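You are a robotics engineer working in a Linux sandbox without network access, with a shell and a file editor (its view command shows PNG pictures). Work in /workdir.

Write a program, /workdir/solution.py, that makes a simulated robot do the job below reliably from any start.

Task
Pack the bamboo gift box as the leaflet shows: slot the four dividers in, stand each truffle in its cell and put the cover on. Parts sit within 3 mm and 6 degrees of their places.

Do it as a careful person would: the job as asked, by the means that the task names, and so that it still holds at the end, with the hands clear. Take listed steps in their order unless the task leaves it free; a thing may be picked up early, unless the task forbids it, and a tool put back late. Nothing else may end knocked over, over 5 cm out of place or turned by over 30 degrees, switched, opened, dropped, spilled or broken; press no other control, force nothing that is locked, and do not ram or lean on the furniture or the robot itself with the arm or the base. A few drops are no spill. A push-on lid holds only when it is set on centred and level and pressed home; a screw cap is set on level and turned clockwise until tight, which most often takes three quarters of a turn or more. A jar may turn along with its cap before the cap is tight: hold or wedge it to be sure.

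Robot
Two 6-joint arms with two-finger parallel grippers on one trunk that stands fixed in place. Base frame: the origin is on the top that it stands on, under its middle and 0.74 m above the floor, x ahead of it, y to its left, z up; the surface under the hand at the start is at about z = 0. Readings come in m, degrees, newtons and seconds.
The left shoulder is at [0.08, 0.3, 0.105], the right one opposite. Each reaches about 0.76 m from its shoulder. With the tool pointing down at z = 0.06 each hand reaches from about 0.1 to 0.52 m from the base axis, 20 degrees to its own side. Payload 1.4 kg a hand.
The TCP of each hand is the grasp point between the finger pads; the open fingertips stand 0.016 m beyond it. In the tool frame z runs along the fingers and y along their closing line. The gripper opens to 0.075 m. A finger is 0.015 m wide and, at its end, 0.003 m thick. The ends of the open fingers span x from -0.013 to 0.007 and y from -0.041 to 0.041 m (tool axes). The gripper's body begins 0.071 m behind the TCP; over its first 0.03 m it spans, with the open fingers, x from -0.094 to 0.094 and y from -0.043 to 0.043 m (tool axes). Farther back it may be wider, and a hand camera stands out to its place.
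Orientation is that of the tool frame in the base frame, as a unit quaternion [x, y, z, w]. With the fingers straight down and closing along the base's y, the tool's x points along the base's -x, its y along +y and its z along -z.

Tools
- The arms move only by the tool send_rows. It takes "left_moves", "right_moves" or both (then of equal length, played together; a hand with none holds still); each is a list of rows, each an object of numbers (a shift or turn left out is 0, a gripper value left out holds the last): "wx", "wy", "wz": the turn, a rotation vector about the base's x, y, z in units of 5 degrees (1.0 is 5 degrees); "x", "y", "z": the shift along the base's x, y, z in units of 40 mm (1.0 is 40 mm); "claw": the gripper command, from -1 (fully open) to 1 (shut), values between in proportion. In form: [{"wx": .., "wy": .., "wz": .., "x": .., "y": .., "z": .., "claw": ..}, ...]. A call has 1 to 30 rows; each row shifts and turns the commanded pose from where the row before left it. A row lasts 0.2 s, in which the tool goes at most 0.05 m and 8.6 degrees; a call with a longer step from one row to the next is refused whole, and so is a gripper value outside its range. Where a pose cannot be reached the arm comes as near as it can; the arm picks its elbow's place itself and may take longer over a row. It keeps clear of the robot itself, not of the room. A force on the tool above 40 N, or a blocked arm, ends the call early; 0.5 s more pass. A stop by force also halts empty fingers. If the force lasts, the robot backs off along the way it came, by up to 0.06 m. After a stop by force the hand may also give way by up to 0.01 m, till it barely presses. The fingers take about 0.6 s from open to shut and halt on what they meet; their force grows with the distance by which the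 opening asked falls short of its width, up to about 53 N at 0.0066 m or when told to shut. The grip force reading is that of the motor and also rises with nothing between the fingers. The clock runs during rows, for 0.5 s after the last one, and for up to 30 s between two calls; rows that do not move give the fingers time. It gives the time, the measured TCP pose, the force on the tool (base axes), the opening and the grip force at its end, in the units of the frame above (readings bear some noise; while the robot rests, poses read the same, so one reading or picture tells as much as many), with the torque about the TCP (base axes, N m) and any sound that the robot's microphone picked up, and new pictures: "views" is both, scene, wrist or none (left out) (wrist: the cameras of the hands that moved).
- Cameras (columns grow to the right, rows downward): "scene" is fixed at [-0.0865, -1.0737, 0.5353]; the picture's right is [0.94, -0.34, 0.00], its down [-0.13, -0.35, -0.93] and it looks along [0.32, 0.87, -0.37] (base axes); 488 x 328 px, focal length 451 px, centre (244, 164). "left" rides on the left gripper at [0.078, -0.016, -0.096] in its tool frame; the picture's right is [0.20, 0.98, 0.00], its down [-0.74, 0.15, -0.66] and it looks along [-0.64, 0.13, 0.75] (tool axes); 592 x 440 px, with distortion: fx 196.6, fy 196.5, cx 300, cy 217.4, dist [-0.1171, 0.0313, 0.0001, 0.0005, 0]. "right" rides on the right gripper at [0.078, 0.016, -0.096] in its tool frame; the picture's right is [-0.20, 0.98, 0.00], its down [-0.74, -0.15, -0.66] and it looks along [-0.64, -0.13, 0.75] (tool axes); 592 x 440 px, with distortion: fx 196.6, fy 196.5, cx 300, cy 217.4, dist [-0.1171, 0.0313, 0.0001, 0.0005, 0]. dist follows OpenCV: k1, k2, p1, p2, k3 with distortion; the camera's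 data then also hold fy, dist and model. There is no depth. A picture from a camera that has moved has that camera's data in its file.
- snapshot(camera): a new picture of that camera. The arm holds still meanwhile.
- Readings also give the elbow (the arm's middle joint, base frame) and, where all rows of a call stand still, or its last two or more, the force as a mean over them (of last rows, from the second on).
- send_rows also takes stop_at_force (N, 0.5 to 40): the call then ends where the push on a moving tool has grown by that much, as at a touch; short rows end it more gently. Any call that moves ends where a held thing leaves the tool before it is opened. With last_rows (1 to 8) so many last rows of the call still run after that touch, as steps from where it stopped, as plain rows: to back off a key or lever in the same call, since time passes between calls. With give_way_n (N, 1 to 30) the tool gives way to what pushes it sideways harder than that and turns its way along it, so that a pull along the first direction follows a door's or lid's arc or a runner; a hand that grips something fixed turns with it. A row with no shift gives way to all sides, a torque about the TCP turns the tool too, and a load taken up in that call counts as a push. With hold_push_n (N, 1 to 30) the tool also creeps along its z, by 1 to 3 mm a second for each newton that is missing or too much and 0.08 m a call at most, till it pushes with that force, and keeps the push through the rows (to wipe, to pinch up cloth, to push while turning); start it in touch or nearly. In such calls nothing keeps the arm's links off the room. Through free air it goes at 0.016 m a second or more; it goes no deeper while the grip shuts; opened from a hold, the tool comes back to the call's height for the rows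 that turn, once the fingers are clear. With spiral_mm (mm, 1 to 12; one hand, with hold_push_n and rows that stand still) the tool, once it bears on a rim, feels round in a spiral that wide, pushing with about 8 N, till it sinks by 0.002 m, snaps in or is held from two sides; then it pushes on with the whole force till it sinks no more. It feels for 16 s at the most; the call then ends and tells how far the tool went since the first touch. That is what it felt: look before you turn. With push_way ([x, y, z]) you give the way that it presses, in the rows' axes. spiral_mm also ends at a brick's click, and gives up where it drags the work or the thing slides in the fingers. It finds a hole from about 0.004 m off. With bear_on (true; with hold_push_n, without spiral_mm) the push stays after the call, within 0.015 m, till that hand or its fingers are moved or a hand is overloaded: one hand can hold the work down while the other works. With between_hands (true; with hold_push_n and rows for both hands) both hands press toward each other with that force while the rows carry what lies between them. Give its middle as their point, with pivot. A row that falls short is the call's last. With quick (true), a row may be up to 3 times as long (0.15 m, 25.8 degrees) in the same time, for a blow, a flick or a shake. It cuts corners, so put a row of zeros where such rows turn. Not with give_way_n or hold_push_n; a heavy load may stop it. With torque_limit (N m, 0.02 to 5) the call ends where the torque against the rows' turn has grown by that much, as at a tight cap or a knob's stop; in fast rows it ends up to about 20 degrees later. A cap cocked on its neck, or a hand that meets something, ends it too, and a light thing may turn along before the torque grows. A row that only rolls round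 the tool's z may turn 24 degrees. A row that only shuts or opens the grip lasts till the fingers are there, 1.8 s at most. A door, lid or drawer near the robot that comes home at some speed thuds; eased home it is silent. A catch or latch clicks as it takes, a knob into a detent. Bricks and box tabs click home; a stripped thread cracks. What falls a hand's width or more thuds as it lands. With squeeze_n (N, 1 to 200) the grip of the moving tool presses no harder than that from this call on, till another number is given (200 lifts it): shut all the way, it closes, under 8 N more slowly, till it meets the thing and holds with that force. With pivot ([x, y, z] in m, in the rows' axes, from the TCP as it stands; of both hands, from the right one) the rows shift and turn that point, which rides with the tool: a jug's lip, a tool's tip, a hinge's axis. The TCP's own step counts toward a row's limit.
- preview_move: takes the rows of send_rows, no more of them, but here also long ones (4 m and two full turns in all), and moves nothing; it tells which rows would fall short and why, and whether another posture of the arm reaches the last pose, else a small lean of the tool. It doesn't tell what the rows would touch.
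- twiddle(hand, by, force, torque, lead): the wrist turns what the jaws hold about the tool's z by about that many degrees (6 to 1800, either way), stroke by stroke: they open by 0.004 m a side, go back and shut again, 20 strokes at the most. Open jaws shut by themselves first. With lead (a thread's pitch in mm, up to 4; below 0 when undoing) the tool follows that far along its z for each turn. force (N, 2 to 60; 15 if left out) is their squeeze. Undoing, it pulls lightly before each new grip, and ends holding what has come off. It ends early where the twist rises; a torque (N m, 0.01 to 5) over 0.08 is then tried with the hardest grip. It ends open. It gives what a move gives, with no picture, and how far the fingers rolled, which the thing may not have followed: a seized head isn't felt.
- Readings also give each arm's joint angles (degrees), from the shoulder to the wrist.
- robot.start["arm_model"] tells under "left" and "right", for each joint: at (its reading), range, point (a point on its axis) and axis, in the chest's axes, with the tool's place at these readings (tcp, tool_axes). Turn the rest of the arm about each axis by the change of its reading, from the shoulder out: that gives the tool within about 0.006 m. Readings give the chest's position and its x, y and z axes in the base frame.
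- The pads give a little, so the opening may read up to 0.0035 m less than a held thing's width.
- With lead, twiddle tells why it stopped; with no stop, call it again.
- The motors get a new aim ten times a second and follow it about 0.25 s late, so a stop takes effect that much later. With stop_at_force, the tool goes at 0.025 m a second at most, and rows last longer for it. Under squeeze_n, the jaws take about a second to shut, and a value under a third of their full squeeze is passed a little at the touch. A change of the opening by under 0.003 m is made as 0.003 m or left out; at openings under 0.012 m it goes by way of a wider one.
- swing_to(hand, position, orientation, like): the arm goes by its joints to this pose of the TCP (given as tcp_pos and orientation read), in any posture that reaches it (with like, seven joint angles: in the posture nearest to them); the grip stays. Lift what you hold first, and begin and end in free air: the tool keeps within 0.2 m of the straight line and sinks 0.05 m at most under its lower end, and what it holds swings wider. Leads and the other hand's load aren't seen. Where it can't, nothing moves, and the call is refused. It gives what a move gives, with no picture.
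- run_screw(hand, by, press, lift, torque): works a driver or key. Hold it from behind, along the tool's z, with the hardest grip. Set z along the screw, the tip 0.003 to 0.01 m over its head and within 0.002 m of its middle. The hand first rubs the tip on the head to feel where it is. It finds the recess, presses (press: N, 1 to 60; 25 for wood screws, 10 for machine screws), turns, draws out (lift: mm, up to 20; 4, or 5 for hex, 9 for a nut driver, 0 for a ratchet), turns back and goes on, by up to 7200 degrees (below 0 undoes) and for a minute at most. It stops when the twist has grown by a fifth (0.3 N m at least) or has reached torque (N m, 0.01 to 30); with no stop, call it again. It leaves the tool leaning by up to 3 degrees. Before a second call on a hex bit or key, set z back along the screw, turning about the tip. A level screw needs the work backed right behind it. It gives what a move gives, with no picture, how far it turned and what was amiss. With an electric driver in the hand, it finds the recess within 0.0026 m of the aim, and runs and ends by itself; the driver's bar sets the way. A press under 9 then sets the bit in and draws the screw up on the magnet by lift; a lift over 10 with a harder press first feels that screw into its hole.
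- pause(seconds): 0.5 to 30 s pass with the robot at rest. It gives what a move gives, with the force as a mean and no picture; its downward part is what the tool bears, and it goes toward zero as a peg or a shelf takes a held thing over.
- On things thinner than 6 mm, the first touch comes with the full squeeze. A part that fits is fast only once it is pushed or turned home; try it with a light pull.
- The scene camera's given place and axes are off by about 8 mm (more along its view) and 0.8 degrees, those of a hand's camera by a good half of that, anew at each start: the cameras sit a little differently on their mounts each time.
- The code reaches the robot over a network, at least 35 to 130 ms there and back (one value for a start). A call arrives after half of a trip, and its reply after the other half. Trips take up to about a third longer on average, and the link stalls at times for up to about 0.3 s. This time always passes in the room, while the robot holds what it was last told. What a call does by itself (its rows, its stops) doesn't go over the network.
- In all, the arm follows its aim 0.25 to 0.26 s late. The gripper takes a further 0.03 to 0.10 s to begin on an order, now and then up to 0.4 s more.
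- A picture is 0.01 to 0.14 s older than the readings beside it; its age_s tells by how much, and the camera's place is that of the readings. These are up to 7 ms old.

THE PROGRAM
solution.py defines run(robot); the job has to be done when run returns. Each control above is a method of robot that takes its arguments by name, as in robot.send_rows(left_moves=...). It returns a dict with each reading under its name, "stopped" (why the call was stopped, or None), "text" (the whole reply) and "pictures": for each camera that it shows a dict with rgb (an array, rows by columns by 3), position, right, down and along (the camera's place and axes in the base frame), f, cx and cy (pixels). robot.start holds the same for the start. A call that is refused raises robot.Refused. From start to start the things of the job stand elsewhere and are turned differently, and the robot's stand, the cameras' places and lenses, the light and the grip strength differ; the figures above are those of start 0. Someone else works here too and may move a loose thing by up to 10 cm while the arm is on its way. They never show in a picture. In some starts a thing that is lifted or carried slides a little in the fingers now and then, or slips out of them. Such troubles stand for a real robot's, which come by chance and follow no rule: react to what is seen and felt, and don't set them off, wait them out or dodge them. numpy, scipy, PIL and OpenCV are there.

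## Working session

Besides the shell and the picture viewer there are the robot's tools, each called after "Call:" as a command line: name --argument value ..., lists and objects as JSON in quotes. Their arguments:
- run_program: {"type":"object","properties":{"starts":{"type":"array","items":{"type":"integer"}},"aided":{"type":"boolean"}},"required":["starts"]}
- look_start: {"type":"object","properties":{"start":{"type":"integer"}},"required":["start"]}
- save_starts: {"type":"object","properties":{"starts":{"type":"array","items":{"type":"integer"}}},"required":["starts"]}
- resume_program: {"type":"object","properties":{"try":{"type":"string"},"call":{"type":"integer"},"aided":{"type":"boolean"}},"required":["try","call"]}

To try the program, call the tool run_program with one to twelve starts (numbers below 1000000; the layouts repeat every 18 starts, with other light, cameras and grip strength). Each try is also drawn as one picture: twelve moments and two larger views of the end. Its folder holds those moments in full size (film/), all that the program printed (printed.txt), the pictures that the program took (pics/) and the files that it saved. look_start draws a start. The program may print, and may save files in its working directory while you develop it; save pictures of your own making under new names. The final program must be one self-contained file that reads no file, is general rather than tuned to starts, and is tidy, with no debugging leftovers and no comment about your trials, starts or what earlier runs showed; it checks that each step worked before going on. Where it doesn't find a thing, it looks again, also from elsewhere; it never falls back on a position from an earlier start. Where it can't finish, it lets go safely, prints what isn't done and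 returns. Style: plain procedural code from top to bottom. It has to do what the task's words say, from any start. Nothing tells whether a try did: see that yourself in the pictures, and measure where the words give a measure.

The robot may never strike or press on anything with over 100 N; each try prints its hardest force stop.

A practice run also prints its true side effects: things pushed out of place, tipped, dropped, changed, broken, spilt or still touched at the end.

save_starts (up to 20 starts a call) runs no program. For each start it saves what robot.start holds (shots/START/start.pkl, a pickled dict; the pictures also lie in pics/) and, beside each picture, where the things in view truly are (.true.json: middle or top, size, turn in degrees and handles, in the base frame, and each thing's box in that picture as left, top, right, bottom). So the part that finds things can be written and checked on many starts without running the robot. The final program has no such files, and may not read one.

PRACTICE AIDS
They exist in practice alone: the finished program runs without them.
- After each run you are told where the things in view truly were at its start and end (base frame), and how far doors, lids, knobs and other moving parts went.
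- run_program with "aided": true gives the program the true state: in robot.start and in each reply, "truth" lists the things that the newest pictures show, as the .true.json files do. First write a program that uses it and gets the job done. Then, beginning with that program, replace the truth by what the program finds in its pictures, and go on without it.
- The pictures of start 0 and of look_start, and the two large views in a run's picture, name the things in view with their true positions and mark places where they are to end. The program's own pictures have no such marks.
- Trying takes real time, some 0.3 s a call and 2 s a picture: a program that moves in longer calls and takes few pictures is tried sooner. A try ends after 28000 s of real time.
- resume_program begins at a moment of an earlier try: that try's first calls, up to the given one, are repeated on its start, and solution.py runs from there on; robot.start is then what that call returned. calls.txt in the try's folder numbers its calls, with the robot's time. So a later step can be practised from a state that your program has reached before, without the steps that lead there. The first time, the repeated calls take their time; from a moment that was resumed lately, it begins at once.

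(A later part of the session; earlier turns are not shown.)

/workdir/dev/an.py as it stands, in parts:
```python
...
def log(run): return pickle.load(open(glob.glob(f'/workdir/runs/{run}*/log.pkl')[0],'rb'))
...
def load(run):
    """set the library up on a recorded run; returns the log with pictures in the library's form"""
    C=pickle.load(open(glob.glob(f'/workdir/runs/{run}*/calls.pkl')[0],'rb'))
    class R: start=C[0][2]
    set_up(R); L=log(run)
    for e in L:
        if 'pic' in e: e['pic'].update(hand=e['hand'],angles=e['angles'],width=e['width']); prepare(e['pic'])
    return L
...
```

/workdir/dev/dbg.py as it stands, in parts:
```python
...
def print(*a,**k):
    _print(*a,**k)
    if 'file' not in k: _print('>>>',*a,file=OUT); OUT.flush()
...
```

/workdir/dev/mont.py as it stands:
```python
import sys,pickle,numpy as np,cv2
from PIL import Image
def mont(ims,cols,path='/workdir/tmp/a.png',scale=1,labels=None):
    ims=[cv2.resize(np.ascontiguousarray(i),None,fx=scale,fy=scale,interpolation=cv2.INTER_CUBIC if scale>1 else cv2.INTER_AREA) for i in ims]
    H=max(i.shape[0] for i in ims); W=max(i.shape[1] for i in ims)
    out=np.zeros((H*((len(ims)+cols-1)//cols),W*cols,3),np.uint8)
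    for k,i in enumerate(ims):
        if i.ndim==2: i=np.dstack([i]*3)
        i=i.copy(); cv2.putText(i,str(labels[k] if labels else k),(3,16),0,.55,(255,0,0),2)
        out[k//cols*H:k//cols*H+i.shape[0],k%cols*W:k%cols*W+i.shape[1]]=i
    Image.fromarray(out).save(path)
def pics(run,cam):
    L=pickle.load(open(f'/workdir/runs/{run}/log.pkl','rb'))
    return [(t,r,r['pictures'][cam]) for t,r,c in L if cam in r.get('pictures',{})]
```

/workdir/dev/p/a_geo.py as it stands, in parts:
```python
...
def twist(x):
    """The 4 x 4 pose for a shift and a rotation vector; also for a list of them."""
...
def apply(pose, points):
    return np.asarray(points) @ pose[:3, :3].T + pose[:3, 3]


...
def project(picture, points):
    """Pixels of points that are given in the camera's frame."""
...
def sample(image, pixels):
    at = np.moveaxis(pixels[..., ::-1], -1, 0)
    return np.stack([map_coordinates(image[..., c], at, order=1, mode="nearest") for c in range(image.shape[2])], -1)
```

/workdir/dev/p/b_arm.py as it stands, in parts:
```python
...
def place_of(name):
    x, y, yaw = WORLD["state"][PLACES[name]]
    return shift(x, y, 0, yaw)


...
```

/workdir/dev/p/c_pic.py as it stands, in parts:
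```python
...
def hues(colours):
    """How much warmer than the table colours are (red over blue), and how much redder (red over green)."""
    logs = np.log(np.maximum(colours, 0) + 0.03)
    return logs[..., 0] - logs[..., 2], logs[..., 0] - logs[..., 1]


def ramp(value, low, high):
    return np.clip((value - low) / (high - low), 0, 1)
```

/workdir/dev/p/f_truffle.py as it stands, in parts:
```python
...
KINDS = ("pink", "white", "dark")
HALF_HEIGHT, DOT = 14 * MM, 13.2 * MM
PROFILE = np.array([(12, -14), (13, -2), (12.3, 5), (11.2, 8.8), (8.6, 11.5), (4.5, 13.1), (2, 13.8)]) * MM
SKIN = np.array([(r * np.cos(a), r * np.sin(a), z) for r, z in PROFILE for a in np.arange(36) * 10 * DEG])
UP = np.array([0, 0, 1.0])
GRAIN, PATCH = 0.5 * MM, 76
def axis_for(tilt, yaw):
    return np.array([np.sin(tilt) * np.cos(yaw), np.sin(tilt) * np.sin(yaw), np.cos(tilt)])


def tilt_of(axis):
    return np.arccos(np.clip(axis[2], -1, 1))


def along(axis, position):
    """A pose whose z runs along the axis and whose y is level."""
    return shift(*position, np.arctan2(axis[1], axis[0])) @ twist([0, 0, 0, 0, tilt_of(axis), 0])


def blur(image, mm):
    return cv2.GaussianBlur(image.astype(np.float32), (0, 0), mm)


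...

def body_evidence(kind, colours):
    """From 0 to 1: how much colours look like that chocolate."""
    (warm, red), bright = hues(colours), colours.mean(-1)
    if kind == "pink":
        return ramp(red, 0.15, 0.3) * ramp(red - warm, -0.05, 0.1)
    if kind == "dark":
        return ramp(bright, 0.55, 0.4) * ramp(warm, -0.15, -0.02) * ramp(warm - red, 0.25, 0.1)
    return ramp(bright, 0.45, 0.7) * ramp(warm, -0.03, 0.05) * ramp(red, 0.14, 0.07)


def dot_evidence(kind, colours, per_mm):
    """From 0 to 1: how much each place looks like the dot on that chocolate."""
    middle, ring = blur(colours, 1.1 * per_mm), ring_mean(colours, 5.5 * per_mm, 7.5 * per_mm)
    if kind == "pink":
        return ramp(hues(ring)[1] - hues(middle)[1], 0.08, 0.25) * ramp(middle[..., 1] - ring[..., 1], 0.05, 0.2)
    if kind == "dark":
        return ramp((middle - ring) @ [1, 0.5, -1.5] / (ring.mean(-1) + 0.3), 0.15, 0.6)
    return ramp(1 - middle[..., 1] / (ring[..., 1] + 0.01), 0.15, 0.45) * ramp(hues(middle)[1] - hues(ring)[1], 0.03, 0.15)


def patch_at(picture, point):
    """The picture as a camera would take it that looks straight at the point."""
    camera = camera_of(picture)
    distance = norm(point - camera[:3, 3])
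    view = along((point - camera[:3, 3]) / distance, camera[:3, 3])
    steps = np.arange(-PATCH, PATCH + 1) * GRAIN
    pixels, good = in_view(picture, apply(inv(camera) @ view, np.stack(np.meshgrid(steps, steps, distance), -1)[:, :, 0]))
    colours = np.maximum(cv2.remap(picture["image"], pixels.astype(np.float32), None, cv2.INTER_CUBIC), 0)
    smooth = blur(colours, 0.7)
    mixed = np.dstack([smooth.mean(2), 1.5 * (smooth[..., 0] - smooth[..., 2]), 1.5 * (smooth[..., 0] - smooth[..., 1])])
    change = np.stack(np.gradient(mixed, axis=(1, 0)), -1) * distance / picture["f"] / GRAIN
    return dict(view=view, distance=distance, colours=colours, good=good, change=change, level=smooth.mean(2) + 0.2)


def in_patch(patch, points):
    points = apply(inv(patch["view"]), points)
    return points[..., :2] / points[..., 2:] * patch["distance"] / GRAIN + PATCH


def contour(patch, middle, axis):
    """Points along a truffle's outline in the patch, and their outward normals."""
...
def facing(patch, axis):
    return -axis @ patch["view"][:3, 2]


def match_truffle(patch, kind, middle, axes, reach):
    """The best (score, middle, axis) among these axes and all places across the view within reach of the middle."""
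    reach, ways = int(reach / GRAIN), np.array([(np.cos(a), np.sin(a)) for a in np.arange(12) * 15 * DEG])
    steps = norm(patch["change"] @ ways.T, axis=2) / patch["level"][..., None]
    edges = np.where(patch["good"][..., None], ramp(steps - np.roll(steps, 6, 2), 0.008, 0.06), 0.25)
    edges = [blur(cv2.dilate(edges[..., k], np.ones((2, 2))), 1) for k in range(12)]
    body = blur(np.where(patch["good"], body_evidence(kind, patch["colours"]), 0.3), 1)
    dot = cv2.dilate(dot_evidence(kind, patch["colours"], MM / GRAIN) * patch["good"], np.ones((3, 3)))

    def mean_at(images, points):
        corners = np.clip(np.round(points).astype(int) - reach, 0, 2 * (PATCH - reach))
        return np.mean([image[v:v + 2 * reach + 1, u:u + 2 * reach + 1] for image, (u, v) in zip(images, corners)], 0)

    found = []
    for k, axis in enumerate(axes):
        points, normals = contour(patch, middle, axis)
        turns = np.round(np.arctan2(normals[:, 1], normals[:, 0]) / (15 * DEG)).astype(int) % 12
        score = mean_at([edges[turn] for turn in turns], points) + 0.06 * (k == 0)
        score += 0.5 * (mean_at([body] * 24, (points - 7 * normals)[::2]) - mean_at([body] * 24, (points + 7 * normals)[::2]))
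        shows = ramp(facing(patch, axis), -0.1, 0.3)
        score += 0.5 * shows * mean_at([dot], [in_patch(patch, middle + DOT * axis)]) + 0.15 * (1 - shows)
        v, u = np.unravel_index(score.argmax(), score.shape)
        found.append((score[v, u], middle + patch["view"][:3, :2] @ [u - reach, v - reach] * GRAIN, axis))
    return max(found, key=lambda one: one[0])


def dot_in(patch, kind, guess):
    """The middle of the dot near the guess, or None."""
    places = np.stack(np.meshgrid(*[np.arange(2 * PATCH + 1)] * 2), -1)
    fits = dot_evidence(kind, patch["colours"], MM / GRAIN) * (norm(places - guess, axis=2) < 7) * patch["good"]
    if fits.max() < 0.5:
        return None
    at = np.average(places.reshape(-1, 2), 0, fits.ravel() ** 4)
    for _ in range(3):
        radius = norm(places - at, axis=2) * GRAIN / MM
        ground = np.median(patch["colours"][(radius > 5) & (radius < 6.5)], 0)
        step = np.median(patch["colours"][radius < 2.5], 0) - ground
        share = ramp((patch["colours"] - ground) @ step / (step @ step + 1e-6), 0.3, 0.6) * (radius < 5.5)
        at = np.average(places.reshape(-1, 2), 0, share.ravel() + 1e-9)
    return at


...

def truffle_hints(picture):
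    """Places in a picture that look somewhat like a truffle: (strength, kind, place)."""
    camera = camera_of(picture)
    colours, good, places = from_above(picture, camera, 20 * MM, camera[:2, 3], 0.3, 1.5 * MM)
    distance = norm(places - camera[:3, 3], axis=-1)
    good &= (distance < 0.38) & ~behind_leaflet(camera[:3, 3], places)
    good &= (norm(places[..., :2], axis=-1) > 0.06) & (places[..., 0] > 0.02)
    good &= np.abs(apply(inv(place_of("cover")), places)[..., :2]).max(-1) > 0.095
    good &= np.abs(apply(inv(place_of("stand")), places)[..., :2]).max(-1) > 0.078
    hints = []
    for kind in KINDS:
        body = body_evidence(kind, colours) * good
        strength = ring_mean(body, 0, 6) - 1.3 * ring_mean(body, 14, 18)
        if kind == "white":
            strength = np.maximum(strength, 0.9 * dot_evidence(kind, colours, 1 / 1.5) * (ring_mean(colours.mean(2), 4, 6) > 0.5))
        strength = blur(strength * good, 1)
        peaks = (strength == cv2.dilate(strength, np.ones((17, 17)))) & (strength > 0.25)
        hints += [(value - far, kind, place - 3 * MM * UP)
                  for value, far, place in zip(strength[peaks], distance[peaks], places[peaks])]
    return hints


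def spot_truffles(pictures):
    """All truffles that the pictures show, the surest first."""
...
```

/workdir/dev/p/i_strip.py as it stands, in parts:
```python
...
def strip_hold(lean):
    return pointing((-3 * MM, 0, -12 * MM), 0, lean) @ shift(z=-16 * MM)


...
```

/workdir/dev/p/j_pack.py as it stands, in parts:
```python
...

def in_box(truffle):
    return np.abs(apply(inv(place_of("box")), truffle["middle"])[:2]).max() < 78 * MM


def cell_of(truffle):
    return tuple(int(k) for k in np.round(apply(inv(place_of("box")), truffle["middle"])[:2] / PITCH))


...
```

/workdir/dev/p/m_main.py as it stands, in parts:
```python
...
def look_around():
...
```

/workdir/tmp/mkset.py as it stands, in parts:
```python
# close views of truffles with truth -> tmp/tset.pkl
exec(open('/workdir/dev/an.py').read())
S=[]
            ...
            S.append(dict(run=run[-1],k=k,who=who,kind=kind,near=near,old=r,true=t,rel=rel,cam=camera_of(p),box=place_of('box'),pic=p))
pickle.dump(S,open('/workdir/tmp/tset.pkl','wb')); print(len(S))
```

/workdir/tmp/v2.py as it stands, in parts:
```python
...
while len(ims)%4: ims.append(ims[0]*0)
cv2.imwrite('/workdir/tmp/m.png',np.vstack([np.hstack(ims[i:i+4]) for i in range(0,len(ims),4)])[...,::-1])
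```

```bash
cd /workdir/dev; python - <<'EOF'
import re
s=open('p/f_truffle.py').read()
a=s.index('def body_evidence'); b=s.index('def patch_at')
s=s[:a]+'''def body_evidence(kind, colours):
    """From 0 to 1: how much colours look like that chocolate."""
    (warm, red), bright = hues(colours), colours.mean(-1)
    if kind == "pink":
        return ramp(red, 0.15, 0.3) * ramp(red - warm, -0.05, 0.1)
    if kind == "dark":
        return ramp(bright, 0.55, 0.4) * ramp(warm, -0.15, -0.02) * ramp(warm - red, 0.3, 0.15) * ramp(red, 0.01, 0.06)
    return ramp(bright, 0.22, 0.5) * ramp(warm, -0.03, 0.05) * ramp(red, 0.14, 0.07)


def dot_tone(kind, colours):
    """A tone in which the dot on that chocolate stands out, and how much the hue is like the dot's (0 to 1)."""
    (warm, red), green = hues(colours), np.log(colours[..., 1] + 0.03)
    if kind == "pink":
        return -2 * red, ramp(red, 0.26, 0.16) * ramp(warm, -0.2, -0.1)
    if kind == "dark":
        return green, ramp(warm - red, 0.1, 0.28)
    return -0.7 * green, ramp(red, 0.06, 0.16)


def dot_evidence(kind, colours, per_mm):
    """From 0 to 1: how much each place looks like the dot, which stands out on nearly all sides."""
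    tone, hue = dot_tone(kind, blur(colours, per_mm))
    steps = [(round(5 * per_mm * np.cos(a)), round(5 * per_mm * np.sin(a))) for a in np.arange(8) * 45 * DEG]
    return hue * ramp(tone - np.sort([np.roll(tone, step, (0, 1)) for step in steps], 0)[-3], 0.1, 0.4)


'''+s[b:]
s=s.replace('''    dot = cv2.dilate(dot_evidence(kind, patch["colours"], MM / GRAIN) * patch["good"], np.ones((3, 3)))
''','''    dot = cv2.dilate(dot_evidence(kind, patch["colours"], MM / GRAIN) * patch["good"], np.ones((3, 3)))
''')
s=s.replace("score = mean_at([edges[turn] for turn in turns], points) + 0.06 * (k == 0)","score = mean_at([edges[turn] for turn in turns], points) + 0.1 * (axis[2] == 1)").replace("for k, axis in enumerate(axes):","for axis in axes:")
a=s.index('def dot_in'); b=s.index('def truffle_hints')
s=s[:a]+'''def dot_in(patch, kind, guess, reach=4 * MM):
    """The middle of the dot in the patch near a guessed point, or None."""
    places = np.stack(np.meshgrid(*[np.arange(2 * PATCH + 1)] * 2), -1)
    near = patch["good"] & (norm(places - in_patch(patch, guess), axis=2) * GRAIN < reach)
    fits = dot_evidence(kind, patch["colours"], MM / GRAIN) * near
    if fits.max() < 0.4:
        return None
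    at, tone = places.reshape(-1, 2)[blur(fits, 2).argmax()], dot_tone(kind, patch["colours"])[0]
    for _ in range(3):
        radius = norm(places - at, axis=2) * GRAIN / MM
        ground, top = np.median(tone[(radius > 4.5) & (radius < 6)]), np.median(tone[radius < 2.5])
        share = ramp((tone - ground) / max(top - ground, 0.01), 0.35, 0.65) * (radius < 4.7)
        at = np.average(places.reshape(-1, 2), 0, share.ravel() + 1e-9)
    return at


def at_height(patch, pixel, height):
    """The point of that height which shows at a pixel of the patch."""
    eye, way = patch["view"][:3, 3], patch["view"][:3, :3] @ np.r_[(pixel - PATCH) * GRAIN, patch["distance"]]
    return eye + way * (height - eye[2]) / way[2]


def in_box(point):
    return np.abs(apply(inv(place_of("box")), point)[:2]).max() < 78 * MM


def ground_under(patch, middle):
    """The height of what a truffle stands on, and whether that is even: the box's floor, the table or the blue slate."""
    if in_box(middle):
        return FLOOR, True
    ring = [(r * np.cos(a), r * np.sin(a), SLATE / 2) for r in (17 * MM, 22 * MM) for a in np.arange(24) * 15 * DEG]
    pixels = in_patch(patch, ring + middle * [1, 1, 0])
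    slate, good = sample(np.dstack([hues(patch["colours"])[0] < -0.17, patch["good"]]).astype(np.float32), pixels).T
    good *= norm(pixels - in_patch(patch, middle), axis=1) * GRAIN > 16 * MM
    share = (slate @ good) / (good.sum() + 0.01)
    return SLATE * ramp(share, 0.1, 0.7), not 0.1 < share < 0.8


def refine_truffle(patch, middle, axis, dot, height_sigma):
    """Fits middle and axis to the outline and the dot."""
    start, x, offsets = along(axis, middle), np.zeros(5), np.arange(-4, 4.1, 0.5)
    pixel = patch["distance"] / 0.15

    def pose_for(x):
        return start @ twist(np.r_[x, 0])

    for _ in range(3):
        points, normals = contour(patch, pose_for(x)[:3, 3], pose_for(x)[:3, 2])
        across = points[:, None] + normals[:, None] * offsets[:, None]
        change = sample(patch["change"].reshape(*patch["good"].shape, 6), across).reshape(48, -1, 3, 2)
        steps = norm(np.einsum("nkcd,nd->nkc", change, normals), axis=2)
        rows, at = np.arange(48), 1 + (steps * np.exp(-offsets ** 2 / 24))[:, 1:-1].argmax(1)
        low, top, high = (steps[rows, at + k] for k in (-1, 0, 1))
        found = offsets[at] + np.clip(0.25 * (low - high) / np.minimum(low - 2 * top + high, -1e-9), -0.5, 0.5)
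        level, good = sample(np.dstack([patch["level"], patch["good"]]), across).transpose(2, 0, 1)
        weights = ramp(top / level[:, 8], 0.01, 0.08) * (good.min(1) > 0.9) / pixel

        def supports(x):
            return (in_patch(patch, apply(pose_for(x), SKIN)) @ normals.T).max(0)

        def misses(x):
            pose = pose_for(x)
            spot = [] if dot is None else (in_patch(patch, pose[:3, 3] + DOT * pose[:3, 2]) - dot) / (0.3 * pixel)
            return np.r_[(supports(x) - wanted) * weights / 1.2, spot, (pose[2, 3] - middle[2]) / height_sigma, x[3:] / 0.4]

        wanted = supports(x) + found
        x = least_squares(misses, x, loss="soft_l1", f_scale=0.7, x_scale=[MM] * 3 + [0.1] * 2, max_nfev=8).x
    return pose_for(x)[:3, 3], pose_for(x)[:3, 2]


def see_truffle(picture, kind, near, reach=16 * MM):
    """The truffle of that kind near a place, or None. On even ground it stands or lies; the slate's edge may tilt it."""
    patch = patch_at(picture, near)
    score, middle, axis = match_truffle(patch, kind, near, [UP] + TILTED + LYING, reach)
    if score < 0.6:
        return None
    ground, even = ground_under(patch, at_height(patch, in_patch(patch, middle), HALF_HEIGHT + SLATE / 2))
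    middle = at_height(patch, in_patch(patch, middle), ground + HALF_HEIGHT)
    patch = patch_at(picture, middle)
    _, middle, axis = match_truffle(patch, kind, middle, [UP] + TILTED * (not even) + LYING, 5 * MM)
    middle = at_height(patch, in_patch(patch, middle), ground + (13 * MM if is_lying(axis) else HALF_HEIGHT))
    dot = dot_in(patch, kind, middle + DOT * axis) if facing(patch, axis) > 0.35 else None
    if even and axis[2] == 1 and dot is not None:
        middle = at_height(patch, dot, middle[2] + DOT) - DOT * UP
    else:
        middle, axis = refine_truffle(patch, middle, axis, dot, (0.2 if even else 0.7) * MM)
    points, normals = contour(patch, middle, axis)
    inner = sample(np.dstack([body_evidence(kind, patch["colours"]) * patch["good"], patch["good"]]), points - 8 * normals)
    score = match_truffle(patch, kind, middle, [axis], 1.5 * MM)[0]
    if score < 0.8 or inner[:, 0].sum() < 0.3 * inner[:, 1].sum() + 1:
        return None
    return dict(kind=kind, middle=middle, axis=axis, score=score)


'''+s[b:]
s=s.replace("HALF_HEIGHT, DOT = 14 * MM, 13.2 * MM","HALF_HEIGHT, DOT, SLATE = 14 * MM, 13.2 * MM, 6 * MM")
s=s.replace('''def tilt_of(axis):
    return np.arccos(np.clip(axis[2], -1, 1))
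''','''TILTED = [axis_for(20 * DEG, yaw * DEG) for yaw in range(0, 360, 45)]
LYING = [axis_for(86 * DEG, yaw * DEG) for yaw in range(0, 360, 15)]


def tilt_of(axis):
    return np.arccos(np.clip(axis[2], -1, 1))


def is_lying(axis):
    return tilt_of(axis) > 50 * DEG
''')
open('p/f_truffle.py','w').write(s)
s=open('p/j_pack.py').read()
a=s.index('def in_box'); b=s.index('def cell_of'); s=s[:a]+s[b:]
open('p/j_pack.py','w').write(s)
EOF
cat > ../tmp/tev.py <<'EOF'
exec(open('/workdir/dev/an.py').read())
import time
S=pickle.load(open('/workdir/tmp/tset.pkl','rb')); ims=[]; t0=time.time(); E=[]
want=sys.argv[1:]
for s in S:
    camera_of=lambda p:s['cam']; place_of=lambda n:s['box']; name=f"{s['run']}:{s['k']}"
    r=see_truffle(s['pic'],s['kind'],s['near'],12*MM); t=s['true']; cell='cell' in s['who']
    tr=s['rel'] if cell else np.array(t['centre'])
    d=(r['middle']-tr)*1e3 if r else None
    odd=not r or abs(d[2])>1.2 or abs(tilt_of(r['axis'])/DEG-t['tilt'])>5 or (cell and norm(d[:2])>1.3) or r['score']<1.1
    if r and cell and not odd: E.append(apply(inv(along(s['cam'][:3,2],[0,0,0])),d*[1,1,0])[:2])
    if odd: print(name,s['kind'],s['who'][4:],'true z',round(t['centre'][2]*1e3),'tilt',t['tilt'],'->',f"{d} tilt {tilt_of(r['axis'])/DEG:.0f} s{r['score']:.2f}" if r else f"None near off {(s['near']-tr)*1e3}")
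    if name in want or (odd and want==['odd']):
        P=patch_at(s['pic'],s['near']); im=np.ascontiguousarray(cv2.resize((np.clip(P['colours']*.8,0,1)**.8*255).astype(np.uint8),None,fx=1.5,fy=1.5))
        if r:
            for q in contour(P,r['middle'],r['axis'])[0][::2]: cv2.circle(im,(int(q[0]*1.5+1),int(q[1]*1.5+1)),1,(0,160,0),-1)
            q=in_patch(P,r['middle']+DOT*r['axis']); cv2.circle(im,(int(q[0]*1.5+1),int(q[1]*1.5+1)),1,(0,255,255),-1)
        cv2.putText(im,f"{name} {tilt_of(r['axis'])/DEG if r else -1:.0f}",(4,14),0,.5,(255,0,0)); ims.append(im)
print('cell errors mean',np.mean(E,0),'sd',np.std(E,0),len(E),'time',(time.time()-t0)/len(S))
if ims:
    while len(ims)%6: ims.append(ims[0]*0)
    cv2.imwrite('/workdir/tmp/m.png',np.vstack([np.hstack(ims[i:i+6]) for i in range(0,len(ims),6)])[...,::-1])
EOF
python ../tmp/tev.py odd
```

```text
4:115 white in_cell true z 22 tilt 0 -> [-13.1   1.3  -1. ] tilt 82 s1.02
3:95 dark again true z 13 tilt 84 -> [5.  2.3 3. ] tilt 88 s1.58
3:96 dark again true z 13 tilt 84 -> [5.  0.1 2.1] tilt 84 s1.52
3:97 dark again true z 13 tilt 84 -> [4.9 0.1 2. ] tilt 84 s1.52
3:98 dark again true z 13 tilt 84 -> [5.7 1.8 3.1] tilt 88 s1.43
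3:103 dark again true z 13 tilt 95 -> [ 8.3 -1.9 -0. ] tilt 89 s1.63
3:111 dark again true z 14 tilt 0 -> None near off [50.  5.  0.]
3:129 dark in_cell true z 22 tilt 0 -> [-1.3 -0.8  0. ] tilt 0 s1.74
3:134 dark in_cell true z 22 tilt 0 -> [-1.  -1.2 -0. ] tilt 0 s1.71
3:152 dark in_cell true z 22 tilt 0 -> [-0.4 -1.3  0. ] tilt 0 s1.72
3:156 dark in_cell true z 22 tilt 0 -> [-0.4 -1.3 -0. ] tilt 0 s1.72
2:77 dark again true z 17 tilt 19 -> [4.9 1.  1. ] tilt 11 s1.37
2:106 dark in_cell true z 22 tilt 0 -> [-0.  -1.6  0. ] tilt 0 s1.62
2:150 dark in_cell true z 22 tilt 0 -> [-1.1 -1.2 -0. ] tilt 0 s1.42
2:159 white again true z 14 tilt 0 -> None near off [ 28.6  18.7 -11.4]
cell errors mean [ 0.2 -0.3] sd [0.5 0.5] 24 time 0.10198884643614292
```

```bash
cd /workdir/dev; python - <<'EOF'
s=open('p/f_truffle.py').read()
a=s.index('def ground_under'); b=s.index('def refine_truffle')
s=s[:a]+'''def slate_around(patch, middle):
    """How much of the ground round a truffle is the blue slate."""
    ring = [(r * np.cos(a), r * np.sin(a), SLATE / 2) for r in (17 * MM, 22 * MM) for a in np.arange(24) * 15 * DEG]
    pixels = in_patch(patch, ring + middle * [1, 1, 0])
    slate, good = sample(np.dstack([hues(patch["colours"])[0] < -0.17, patch["good"]]).astype(np.float32), pixels).T
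    good *= norm(pixels - in_patch(patch, middle), axis=1) * GRAIN > 16 * MM
    return (slate @ good) / (good.sum() + 0.01)


def resting(patch, middle, axis, slate):
    """The point on the line of sight to a truffle's middle where it rests on the box, the table, the slate or its edge."""
    ground = FLOOR if in_box(middle) else SLATE * (0.5 if 0.5 < axis[2] < 1 else slate > 0.5)
    return at_height(patch, in_patch(patch, middle), ground + (13 * MM if is_lying(axis) else HALF_HEIGHT))


'''+s[b:]
a=s.index('    ground, even = ground_under'); b=s.index('    points, normals = contour(patch, middle, axis)\n    inner')
s=s[:a]+'''    slate = slate_around(patch, at_height(patch, in_patch(patch, middle), HALF_HEIGHT + SLATE / 2))
    even = not 0.1 < slate < 0.8
    middle = resting(patch, middle, axis, slate)
    patch = patch_at(picture, middle)
    _, middle, axis = match_truffle(patch, kind, middle, [UP] + TILTED * (not even) + LYING, 5 * MM)
    middle = resting(patch, middle, axis, slate)
    dot = dot_in(patch, kind, middle + DOT * axis) if facing(patch, axis) > 0.35 else None
    if even and axis[2] == 1 and dot is not None:
        middle = at_height(patch, dot, middle[2] + DOT) - DOT * UP
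    else:
        middle, axis = refine_truffle(patch, middle, axis, dot, (0.2 if even else 0.6) * MM)
'''+s[b:]
open('p/f_truffle.py','w').write(s)
EOF
python ../tmp/tev.py | grep -v cell; cat > ../tmp/sev.py <<'EOF'
exec(open('/workdir/dev/an.py').read())
import time
for run in sys.argv[1:]:
    L=load(run); sv=[]
    for e in L:
        if not e['tag'].startswith('survey'): break
        sv.append(e)
    if len(sv)<14: print(run,'no survey',len(sv),L[0]['tag']); continue
    P={h:[e['pic'] for e in sv if e['hand']==h] for h in HANDS}; it=iter(HANDS); survey=lambda h:P[h]; t0=time.time()
    look_around()
    T=[]
    for e in sv:
        for t in e['truth']:
            if 'truffle' in t['name'] and not any(norm(np.subtract(t['centre'],u['centre']))<.003 for u in T): T.append(t)
    print(run,len(T),'true; time %.0f'%(time.time()-t0)); o=''
    al=spot_truffles(P['left']+P['right'])
    for f in al:
        t=min(T,key=lambda t:norm(t['centre']-f['middle'])); d=(f['middle']-t['centre'])*1e3
        ok=norm(d)<25 and f['kind'] in t['name']
        o+=f"  {f['kind'][0]} s{f['score']:.2f} "+(f"dz{d[2]:.0f} xy{norm(d[:2]):.0f} t{tilt_of(f['axis'])/DEG:.0f}/{t['tilt']}" if ok else f"FALSE{f['middle']*1e3}")+('' if any(norm(f['middle']-l['middle'])<1e-6 for l in WORLD['loose']) else '(x)')
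    print(o)
EOF
python ../tmp/sev.py 013_start4 013_start3 013_start2 012 010 009_start22 005_start12 005_start6
```

```text
3:103 dark again true z 13 tilt 95 -> [ 8.2 -1.9 -0. ] tilt 89 s1.63
3:111 dark again true z 14 tilt 0 -> None near off [50.  5.  0.]
2:77 dark again true z 17 tilt 19 -> [4.9 2.2 3. ] tilt 9 s1.39
2:159 white again true z 14 tilt 0 -> None near off [ 28.6  18.7 -11.4]
013_start4 9 true; time 21
  w s2.09 dz-0 xy7 t0/0  p s2.05 dz0 xy8 t0/0  w s2.02 dz-0 xy7 t0/0  d s2.00 dz-0 xy7 t0/0  d s1.98 dz-0 xy9 t0/0  w s1.98 dz-0 xy8 t0/0  d s1.94 dz0 xy11 t0/0  d s1.85 dz0 xy8 t0/0  w s1.56 dz0 xy10 t0/0  w s1.36 FALSE[335.9 -15.4  13. ](x)  w s1.22 FALSE[546.2 144.2  13. ](x)  w s1.08 FALSE[310.7 393.2  13. ](x)  d s0.94 FALSE[374.1  15.2  21. ](x)  d s0.92 FALSE[306.6  14.1  21. ](x)  w s0.90 FALSE[384.3  95.4  21. ](x)  w s0.89 FALSE[401.3  50.4  13. ](x)  w s0.89 FALSE[467.3 516.6  13. ](x)  w s0.84 FALSE[419.1 -74.   13. ](x)  w s0.84 FALSE[441.7 430.9  13. ](x)  w s0.82 FALSE[479.7   2.6  13. ](x)  w s0.80 FALSE[426.4  62.7  13. ](x)
013_start3 9 true; time 20
  p s2.10 dz-0 xy9 t0/0  d s2.05 dz0 xy9 t0/0  d s2.01 dz0 xy10 t0/0  d s1.98 dz0 xy8 t0/0  w s1.85 dz0 xy11 t0/0  w s1.80 dz0 xy9 t0/0  w s1.63 dz0 xy11 t0/0  d s1.54 dz0 xy8 t87/84  w s1.51 dz0 xy10 t0/0  w s1.04 FALSE[323.7 105.   13. ](x)  w s0.96 FALSE[576.2 178.1  13. ](x)  w s0.94 FALSE[351.3 272.6  13. ](x)  w s0.88 FALSE[365.  153.8  13. ](x)  w s0.87 FALSE[274.9 282.5  13. ](x)  w s0.87 FALSE[485.1 -85.7  13. ](x)  w s0.86 FALSE[ 503.4 -218.5   13. ](x)  w s0.85 FALSE[425.8  70.6  14. ](x)  w s0.84 FALSE[ 506.6 -248.1   13. ](x)
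013_start2 9 true; time 20
  d s1.99 dz0 xy6 t0/0  w s1.93 dz-0 xy8 t0/0  p s1.91 dz0 xy8 t0/0  d s1.90 dz-0 xy8 t0/0  d s1.88 dz0 xy7 t0/0  d s1.87 dz-3 xy9 t18/19  w s1.66 dz0 xy6 t0/0  w s1.60 dz0 xy9 t0/0  w s1.46 dz0 xy7 t0/0  w s1.24 FALSE[594.5  74.8  13. ](x)  w s1.17 FALSE[599.2 101.4  13. ](x)  w s0.98 FALSE[244.9 123.3  13. ](x)  d s0.96 FALSE[226.4 -67.6  21. ](x)  w s0.89 FALSE[271.2 130.6  13. ](x)  w s0.87 FALSE[700.3 215.9  13. ](x)  w s0.86 FALSE[296.3 137.6  14. ](x)  w s0.85 FALSE[536.7 390.2  13. ](x)  w s0.83 FALSE[535.4 169.4  13. ](x)Traceback (most recent call last):
  File "/workdir/dev/../tmp/sev.py", line 4, in <module>
    L=load(run); sv=[]
  File "<string>", line 14, in load
IndexError: list index out of range
```

```bash
cd /workdir; grep -v "track n" runs/013_start4/trace.txt | awk '/^t[0-9]/{t=substr($1,2)+0} t>=160&&t<=232' | sed -E 's/ +/ /g' | cut -c1-170; cat tmp/dv.py
```

```text
t160.3 c133 travel left x2 to [335.7 84.7 90. ] miss [ 0.2 1.6 -0.9 -0.3 0.2 0. ] F[-3.8, 4.2, -1.3] w2.2 
t161.8 c135 close_in left x1 to [335.6 84.8 70. ] miss [0.2 0.1 0.9 0.1 0.2 0.1] F[0.1, -0.1, 2.4] w2.2 
t163.0 c137 close_in left x1 to [336.1 84.9 57. ] miss [ 0.3 -0.4 1. 0. 0.2 -0. ] F[0.1, 0.2, 2.3] w2.2 
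t165.1 c140 close_in left x2 to [336.4 85.1 57. ] miss [-0. 1. -0.9 -0.1 -0. -0.1] F[-2.3, 1.0, -1.6] w2.2 
t166.3 c142 close_in left x1 to [336.4 85.4 57. ] miss [ 0.8 0.2 1.1 -0.1 0.2 -0.1] F[-4.1, 3.3, 0.2] w2.2 
t167.6 c144 close_in left x1 to [336.5 85.8 57. ] miss [ 0.5 -0.4 -0.4 0. 0.1 0. ] F[-0.1, -2.8, 2.3] w2.2 
t170.7 c148 close_in left x3 to [336.7 85.8 50.5] miss [ 0.3 0.1 -0.5 -0. 0. -0. ] F[-3.4, 3.2, 0.4] w2.2 
t171.9 c150 close_in left x1 to [336.6 86. 50.5] miss [ 0.4 -0.3 -0.4 0.1 0. 0. ] F[-2.9, 2.6, -1.4] w2.2 
t173.1 c152 close_in left x1 to [336.6 86.1 50.5] miss [ 0.5 -0.3 -0.4 0.1 0. 0. ] F[-2.9, 2.0, -0.5] w2.2 
t174.3 c154 close_in left x1 to [336.7 86.2 50.5] miss [-0.5 -0.3 -0.1 -0.1 -0.1 0.1] F[-2.9, 2.4, -2.1] w2.2 
t175.7 c156 slot_in left x1 to [336.8 86.3 43. ] miss [-1. 0.3 0.7 -0.2 -0.2 0.1] F[1.1, -3.5, 5.5] w2.2 
t177.4 c158 slot_in left x1 to [336.8 86.1 36. ] miss [-1.5 0.6 3.5 -0.1 -0.5 -0. ] F[-0.1, -1.7, 8.5] w2.2 
t179.0 c160 slot_in left x1 to [336.7 86. 30. ] miss [-2. 1. 7.8 0.4 -0.4 -0. ] F[-0.8, -1.1, 22.1] w2.2 
t180.2 c162 grip left 16 -> 15.1 force 0.0
t181.7 c163 put_divider left x1 to [337.2 85.9 50.5] miss [-2.1 0.7 -5.9 -0.3 -0.5 0.2] F[0.2, -1.0, -1.8] w15.1 
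t183.4 c165 rise left x1 to [336.4 88.2 90. ] miss [-0.5 0.6 -3.6 -0.4 -0.1 0. ] F[-0.5, -1.3, -2.7] w15.1 
t187.3 c166 travel left x1 to [269. 319.9 120. ] miss [-1.9 -1.4 0.9 0. -0.1 -0.3] F[3.0, 0.8, 0.8] w15.1 
t191.1 c168 travel left x1 to [323. 312.9 90. ] miss [ 0.6 0.9 -0.2 -0.4 -0.1 0. ] F[0.7, -0.3, 1.3] w15.1 
t192.2 c169 grip left 20 -> 19.4 force 0.1
t193.7 c170 close_in left x1 to [323. 312.9 56. ] miss [-0.4 -0.6 -0.7 -0. -0.1 -0.1] F[-3.5, -0.5, -0.6] w19.4 
t195.4 c172 close_in left x1 to [323.5 312.8 34. ] miss [-0.3 0.3 0.2 0. -0. -0. ] F[0.4, -0.5, 2.5] w19.4 
t196.7 c174 grip left 0 -> 2.2 force 54.2
t198.1 c176 put_divider left x1 to [324.3 312.6 48.8] miss [ 0.2 -0.3 -0.1 0.2 -0.1 0.1] F[1.1, -0.5, -2.7] w2.2 
t199.4 c177 rise left x1 to [323.9 312.8 90. ] miss [ 1.2 0.2 -0. -0.2 -0. 0.3] F[0.1, -0.7, -1.9] w2.2 
t206.9 c180 travel left x2 to [287.7 85.6 90. ] miss [ 0.5 2.7 -0.7 -0.4 -0.4 0. ] F[2.5, -2.7, -0.4] w2.2 
t208.4 c182 close_in left x1 to [286.8 84.6 70. ] miss [ 0.4 -0. -0. 0.2 0. 0. ] F[0.1, 0.3, 1.5] w2.2 
t210.6 c185 close_in left x2 to [287.1 84.4 57. ] miss [ 0.7 0.3 0.1 0.1 0.2 -0.2] F[0.3, -0.5, 1.6] w2.2 
t211.9 c187 close_in left x1 to [286.9 84.6 57. ] miss [ 0.9 -0.1 0.2 0.2 0.1 -0.2] F[-0.3, -0.1, 0.2] w2.2 
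t213.1 c189 close_in left x1 to [286.9 84.8 57. ] miss [ 0.2 0.1 -0.1 0. -0. -0.2] F[-0.8, 0.4, -1.0] w2.2 
t215.3 c192 close_in left x2 to [286.9 85. 50.5] miss [ 0.3 -0.4 0.3 0.1 -0. 0. ] F[1.1, -0.6, 1.0] w2.2 
t217.5 c195 close_in left x2 to [286.8 84.4 50.5] miss [ 0.5 -0.3 0.8 -0. -0. 0.1] F[1.1, -0.6, 1.5] w2.2 
t219.7 c198 close_in left x2 to [286.7 84.1 50.5] miss [-0.3 0.5 -0.3 0.1 -0.1 0. ] F[0.7, 0.4, -2.3] w2.2 
t221.1 c200 slot_in left x1 to [286.4 83.9 43. ] miss [-0.4 -0.7 0.2 -0. 0.1 0.1] F[-0.4, -0.1, 0.5] w2.2 
t222.8 c202 slot_in left x1 to [286.6 84. 36. ] miss [ 0.4 0.3 0.7 -0.1 -0.1 -0. ] F[0.6, 1.4, 1.7] w2.2 
t224.2 c204 slot_in left x1 to [286.7 84. 30. ] miss [-0.1 -0. 0.6 -0.1 -0. 0.2] F[0.0, 0.0, 3.1] w2.2 
t225.7 c206 grip left 16 -> 15.1 force 0.1
t227.2 c207 put_divider left x1 to [286.7 83.6 49.2] miss [ 0.2 0.5 -1.9 -0. -0. 0. ] F[0.2, -0.5, -2.2] w15.1 
t229.3 c209 rise left x1 to [286.3 83.3 90. ] miss [ 0.4 0.2 -0.7 -0.2 0. -0.1] F[0.3, 0.4, -1.4] w15.1 
exec(open('/workdir/dev/an.py').read())
for run in sys.argv[1:]:
  L=load(run); print(run); last=None
  for k,e in enumerate(L[:-1]):
    if e['width']>.005 or e['world']['slotted']==4: continue
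    if not (e['tag'].startswith('put_div') or e['tag']=='locate<slot_in'): continue
    WORLD['state']=L[k+1]['state'] if e['tag'][0]=='l' else e['state']
    T=e['truth']; name='box' if e['tag'][0]=='l' else 'stand'
    b=[t for t in T if ('gift' if name=='box' else 'stand') in t['name']]
    if not b: continue
    b=b[0]; B=shift(*b['centre'][:2],0,yaw_of(place_of(name))+wrap(b['yaw']*DEG-yaw_of(place_of(name)),np.pi/2))
    tool=inv(place_of(name))@tool_pose.__globals__['links'](e['hand'],e['angles'])[-1]
    D=[t for t in T if 'notched' in t['name']]
    if not D: continue
    d=min(D,key=lambda t:norm(apply(inv(B),t['centre'])-tool[:3,3])); c=apply(inv(B),d['centre'])
    if e['world']['slotted']!=last: print(' div',e['world']['slotted']); last=e['world']['slotted']
    print('  ',k,name,'tool',tool[:3,3]*1e3,'true',c*1e3,d['tilt'],'dyaw',wrap(d['yaw']-b['yaw'],90),'inhand',apply(inv(tool),c)*1e3)
```

```bash
cd /workdir; cat > tmp/sv.py <<'EOF'
exec(open('/workdir/dev/an.py').read())
ims=[]
for run in sys.argv[1:]:
    L=load(run)
    for d in range(4):
        ks=[k for k,e in enumerate(L) if e['width']<.005 and e['world']['slotted']==d and e['world']['taken']]
        ks=[ks[0],ks[1],ks[2],ks[3],ks[-5],ks[-4],ks[-2],ks[-1]]
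        row=[]
        for k in ks:
            e=L[k]; p=e['pic']; tk=e['world']['taken']['pose']; lean=round(np.arccos(-tk[2,2])/DEG/10)*10*DEG
            T=inv(e['eye'])@inv(strip_hold(lean))
            x,y=np.meshgrid(np.arange(-20,95,.4)*MM,np.arange(-14,14,.4)*MM)
            px=project(p,apply(T,np.dstack([x,y,0*x])))
            im=cv2.remap(p['image'],px.astype(np.float32),None,cv2.INTER_CUBIC); im=np.ascontiguousarray((np.clip(im*.75,0,1)**.8*255).astype(np.uint8))
            c=int((75.5+20)/.4); im[:8,c]=im[-8:,c]=(0,255,0); im[35,:5]=im[35,-5:]=(0,255,0); im[0]=0
            cv2.putText(im,f"{k} l{lean/DEG:.0f}",(2,12),0,.4,(255,0,0)); row.append(im)
        ims.append(np.vstack(row))
cv2.imwrite('/workdir/tmp/m.png',np.vstack([np.hstack(ims[i:i+4]) for i in range(0,len(ims),4)])[...,::-1])
EOF
python tmp/sv.py 013_start4 013_start3
```

```text
(no output)
```

View /workdir/tmp/m.png

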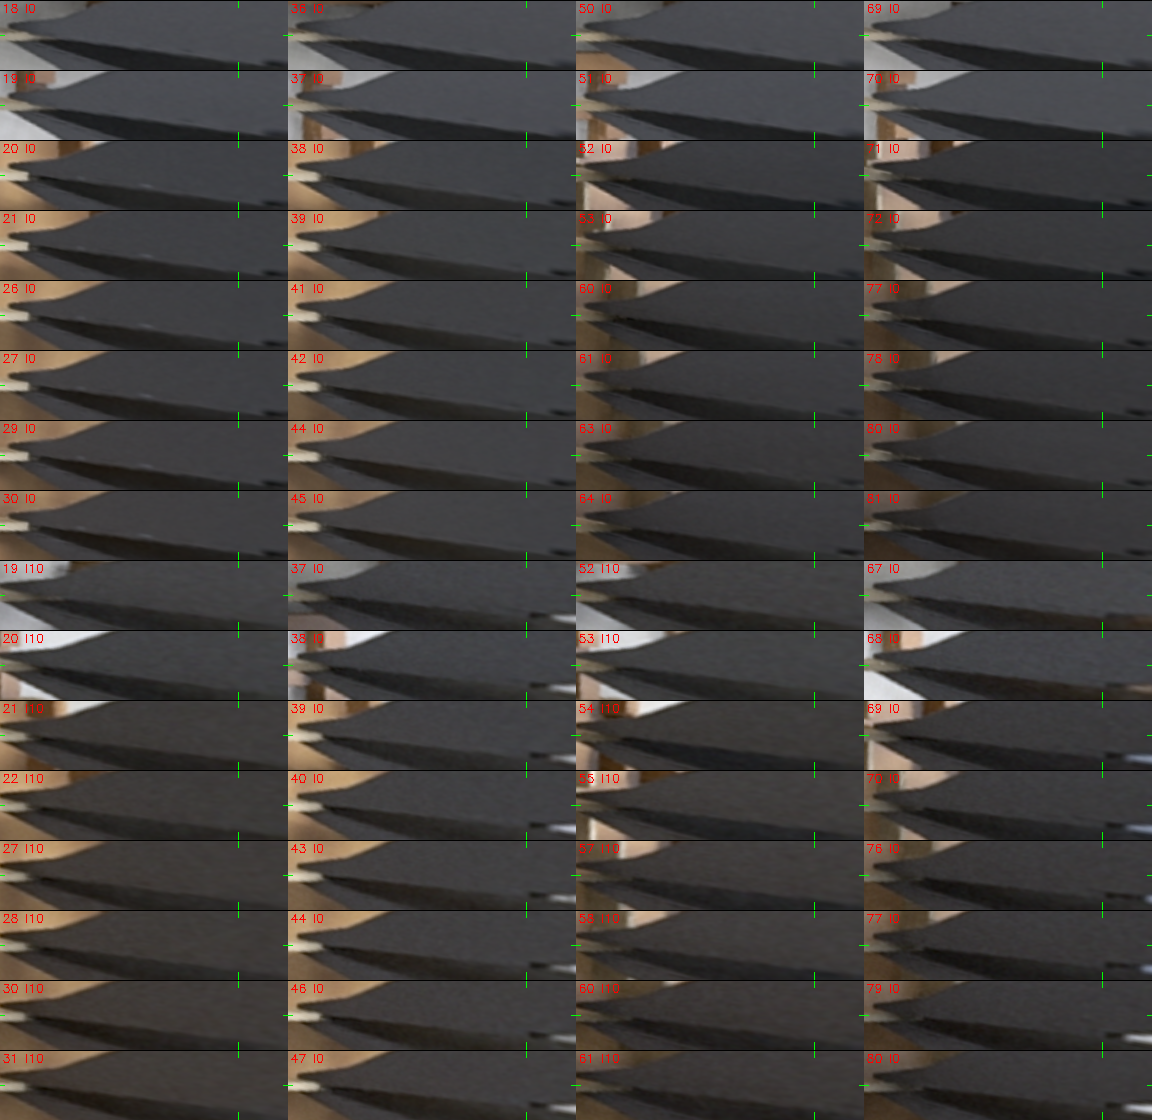

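```bash
cd /workdir; sed -i 's/np.dstack(\[x,y,0\*x\])/np.dstack([-x,y,0*x])/; s/np.arange(-20,95,.4)/np.arange(0,92,.3)/; s/np.arange(-14,14,.4)/np.arange(-10.5,10.5,.3)/; s/int((75.5+20)\/.4)/int(75.5\/.3)/' tmp/sv.py; python tmp/sv.py 013_start4 013_start3
```

```text
(no output)
```

View /workdir/tmp/m.png

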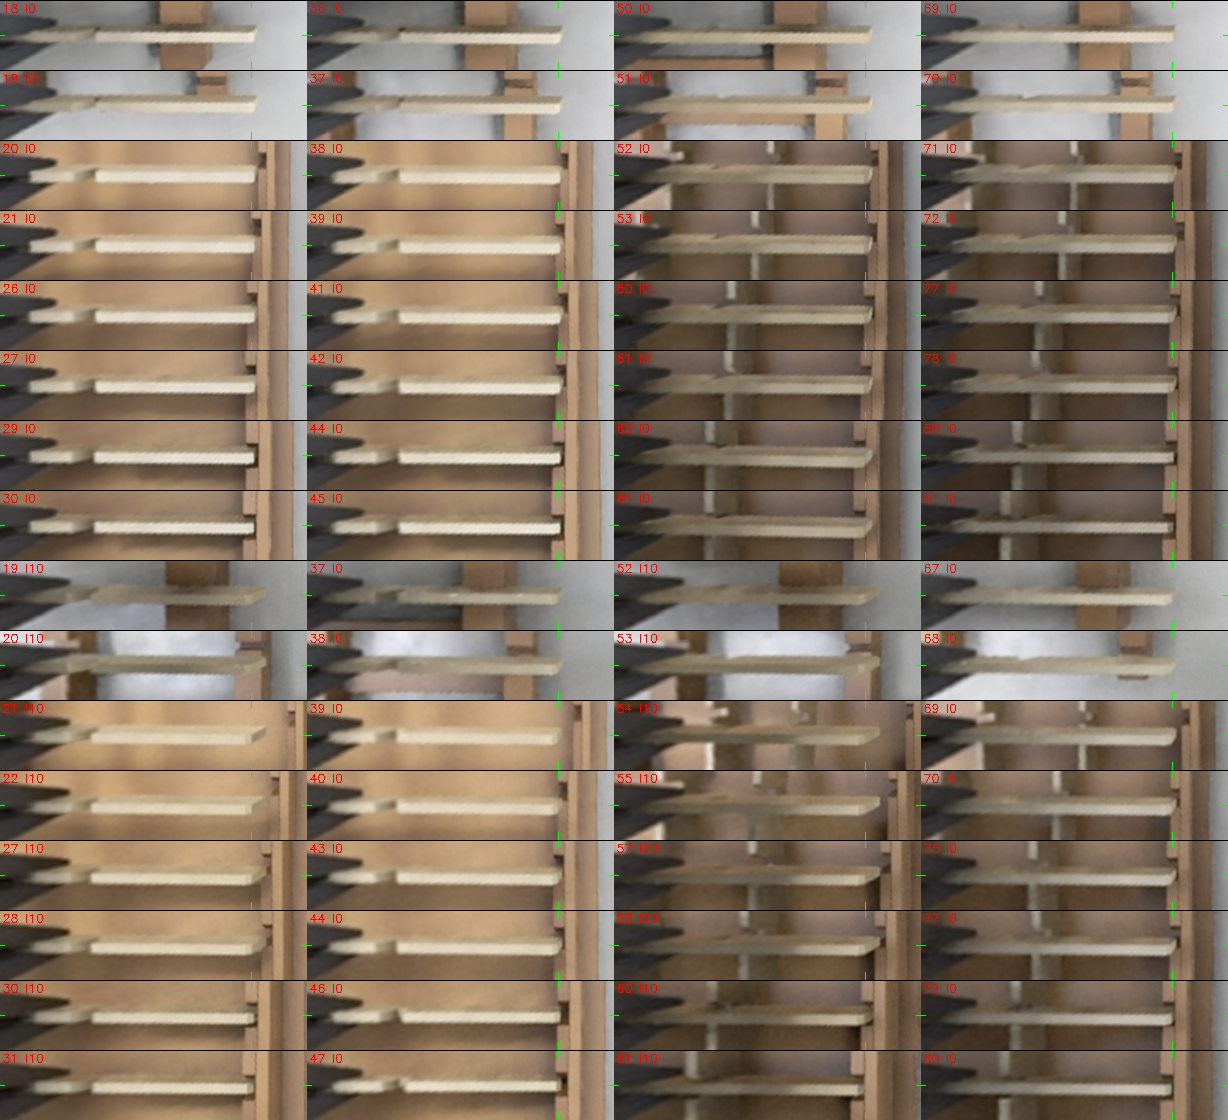

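```bash
cd /workdir; sed -e 's/im=np.ascontiguousarray((np.clip(im\*.75,0,1)\*\*.8\*255).astype(np.uint8))/w,r=hues(im); im=np.ascontiguousarray((np.dstack([ramp(r,0.3,0.0)]*3)*255).astype(np.uint8))/' -e 's/ks=\[ks\[0\],ks\[1\],/ks=[/' -e 's/ks\[3\],ks\[-5\],ks\[-4\],ks\[-2\],ks\[-1\]/ks[3],ks[-4],ks[-2]/' tmp/sv.py > tmp/sv2.py; python tmp/sv2.py 013_start4 013_start3 013_start2
```

```text
(no output)
```

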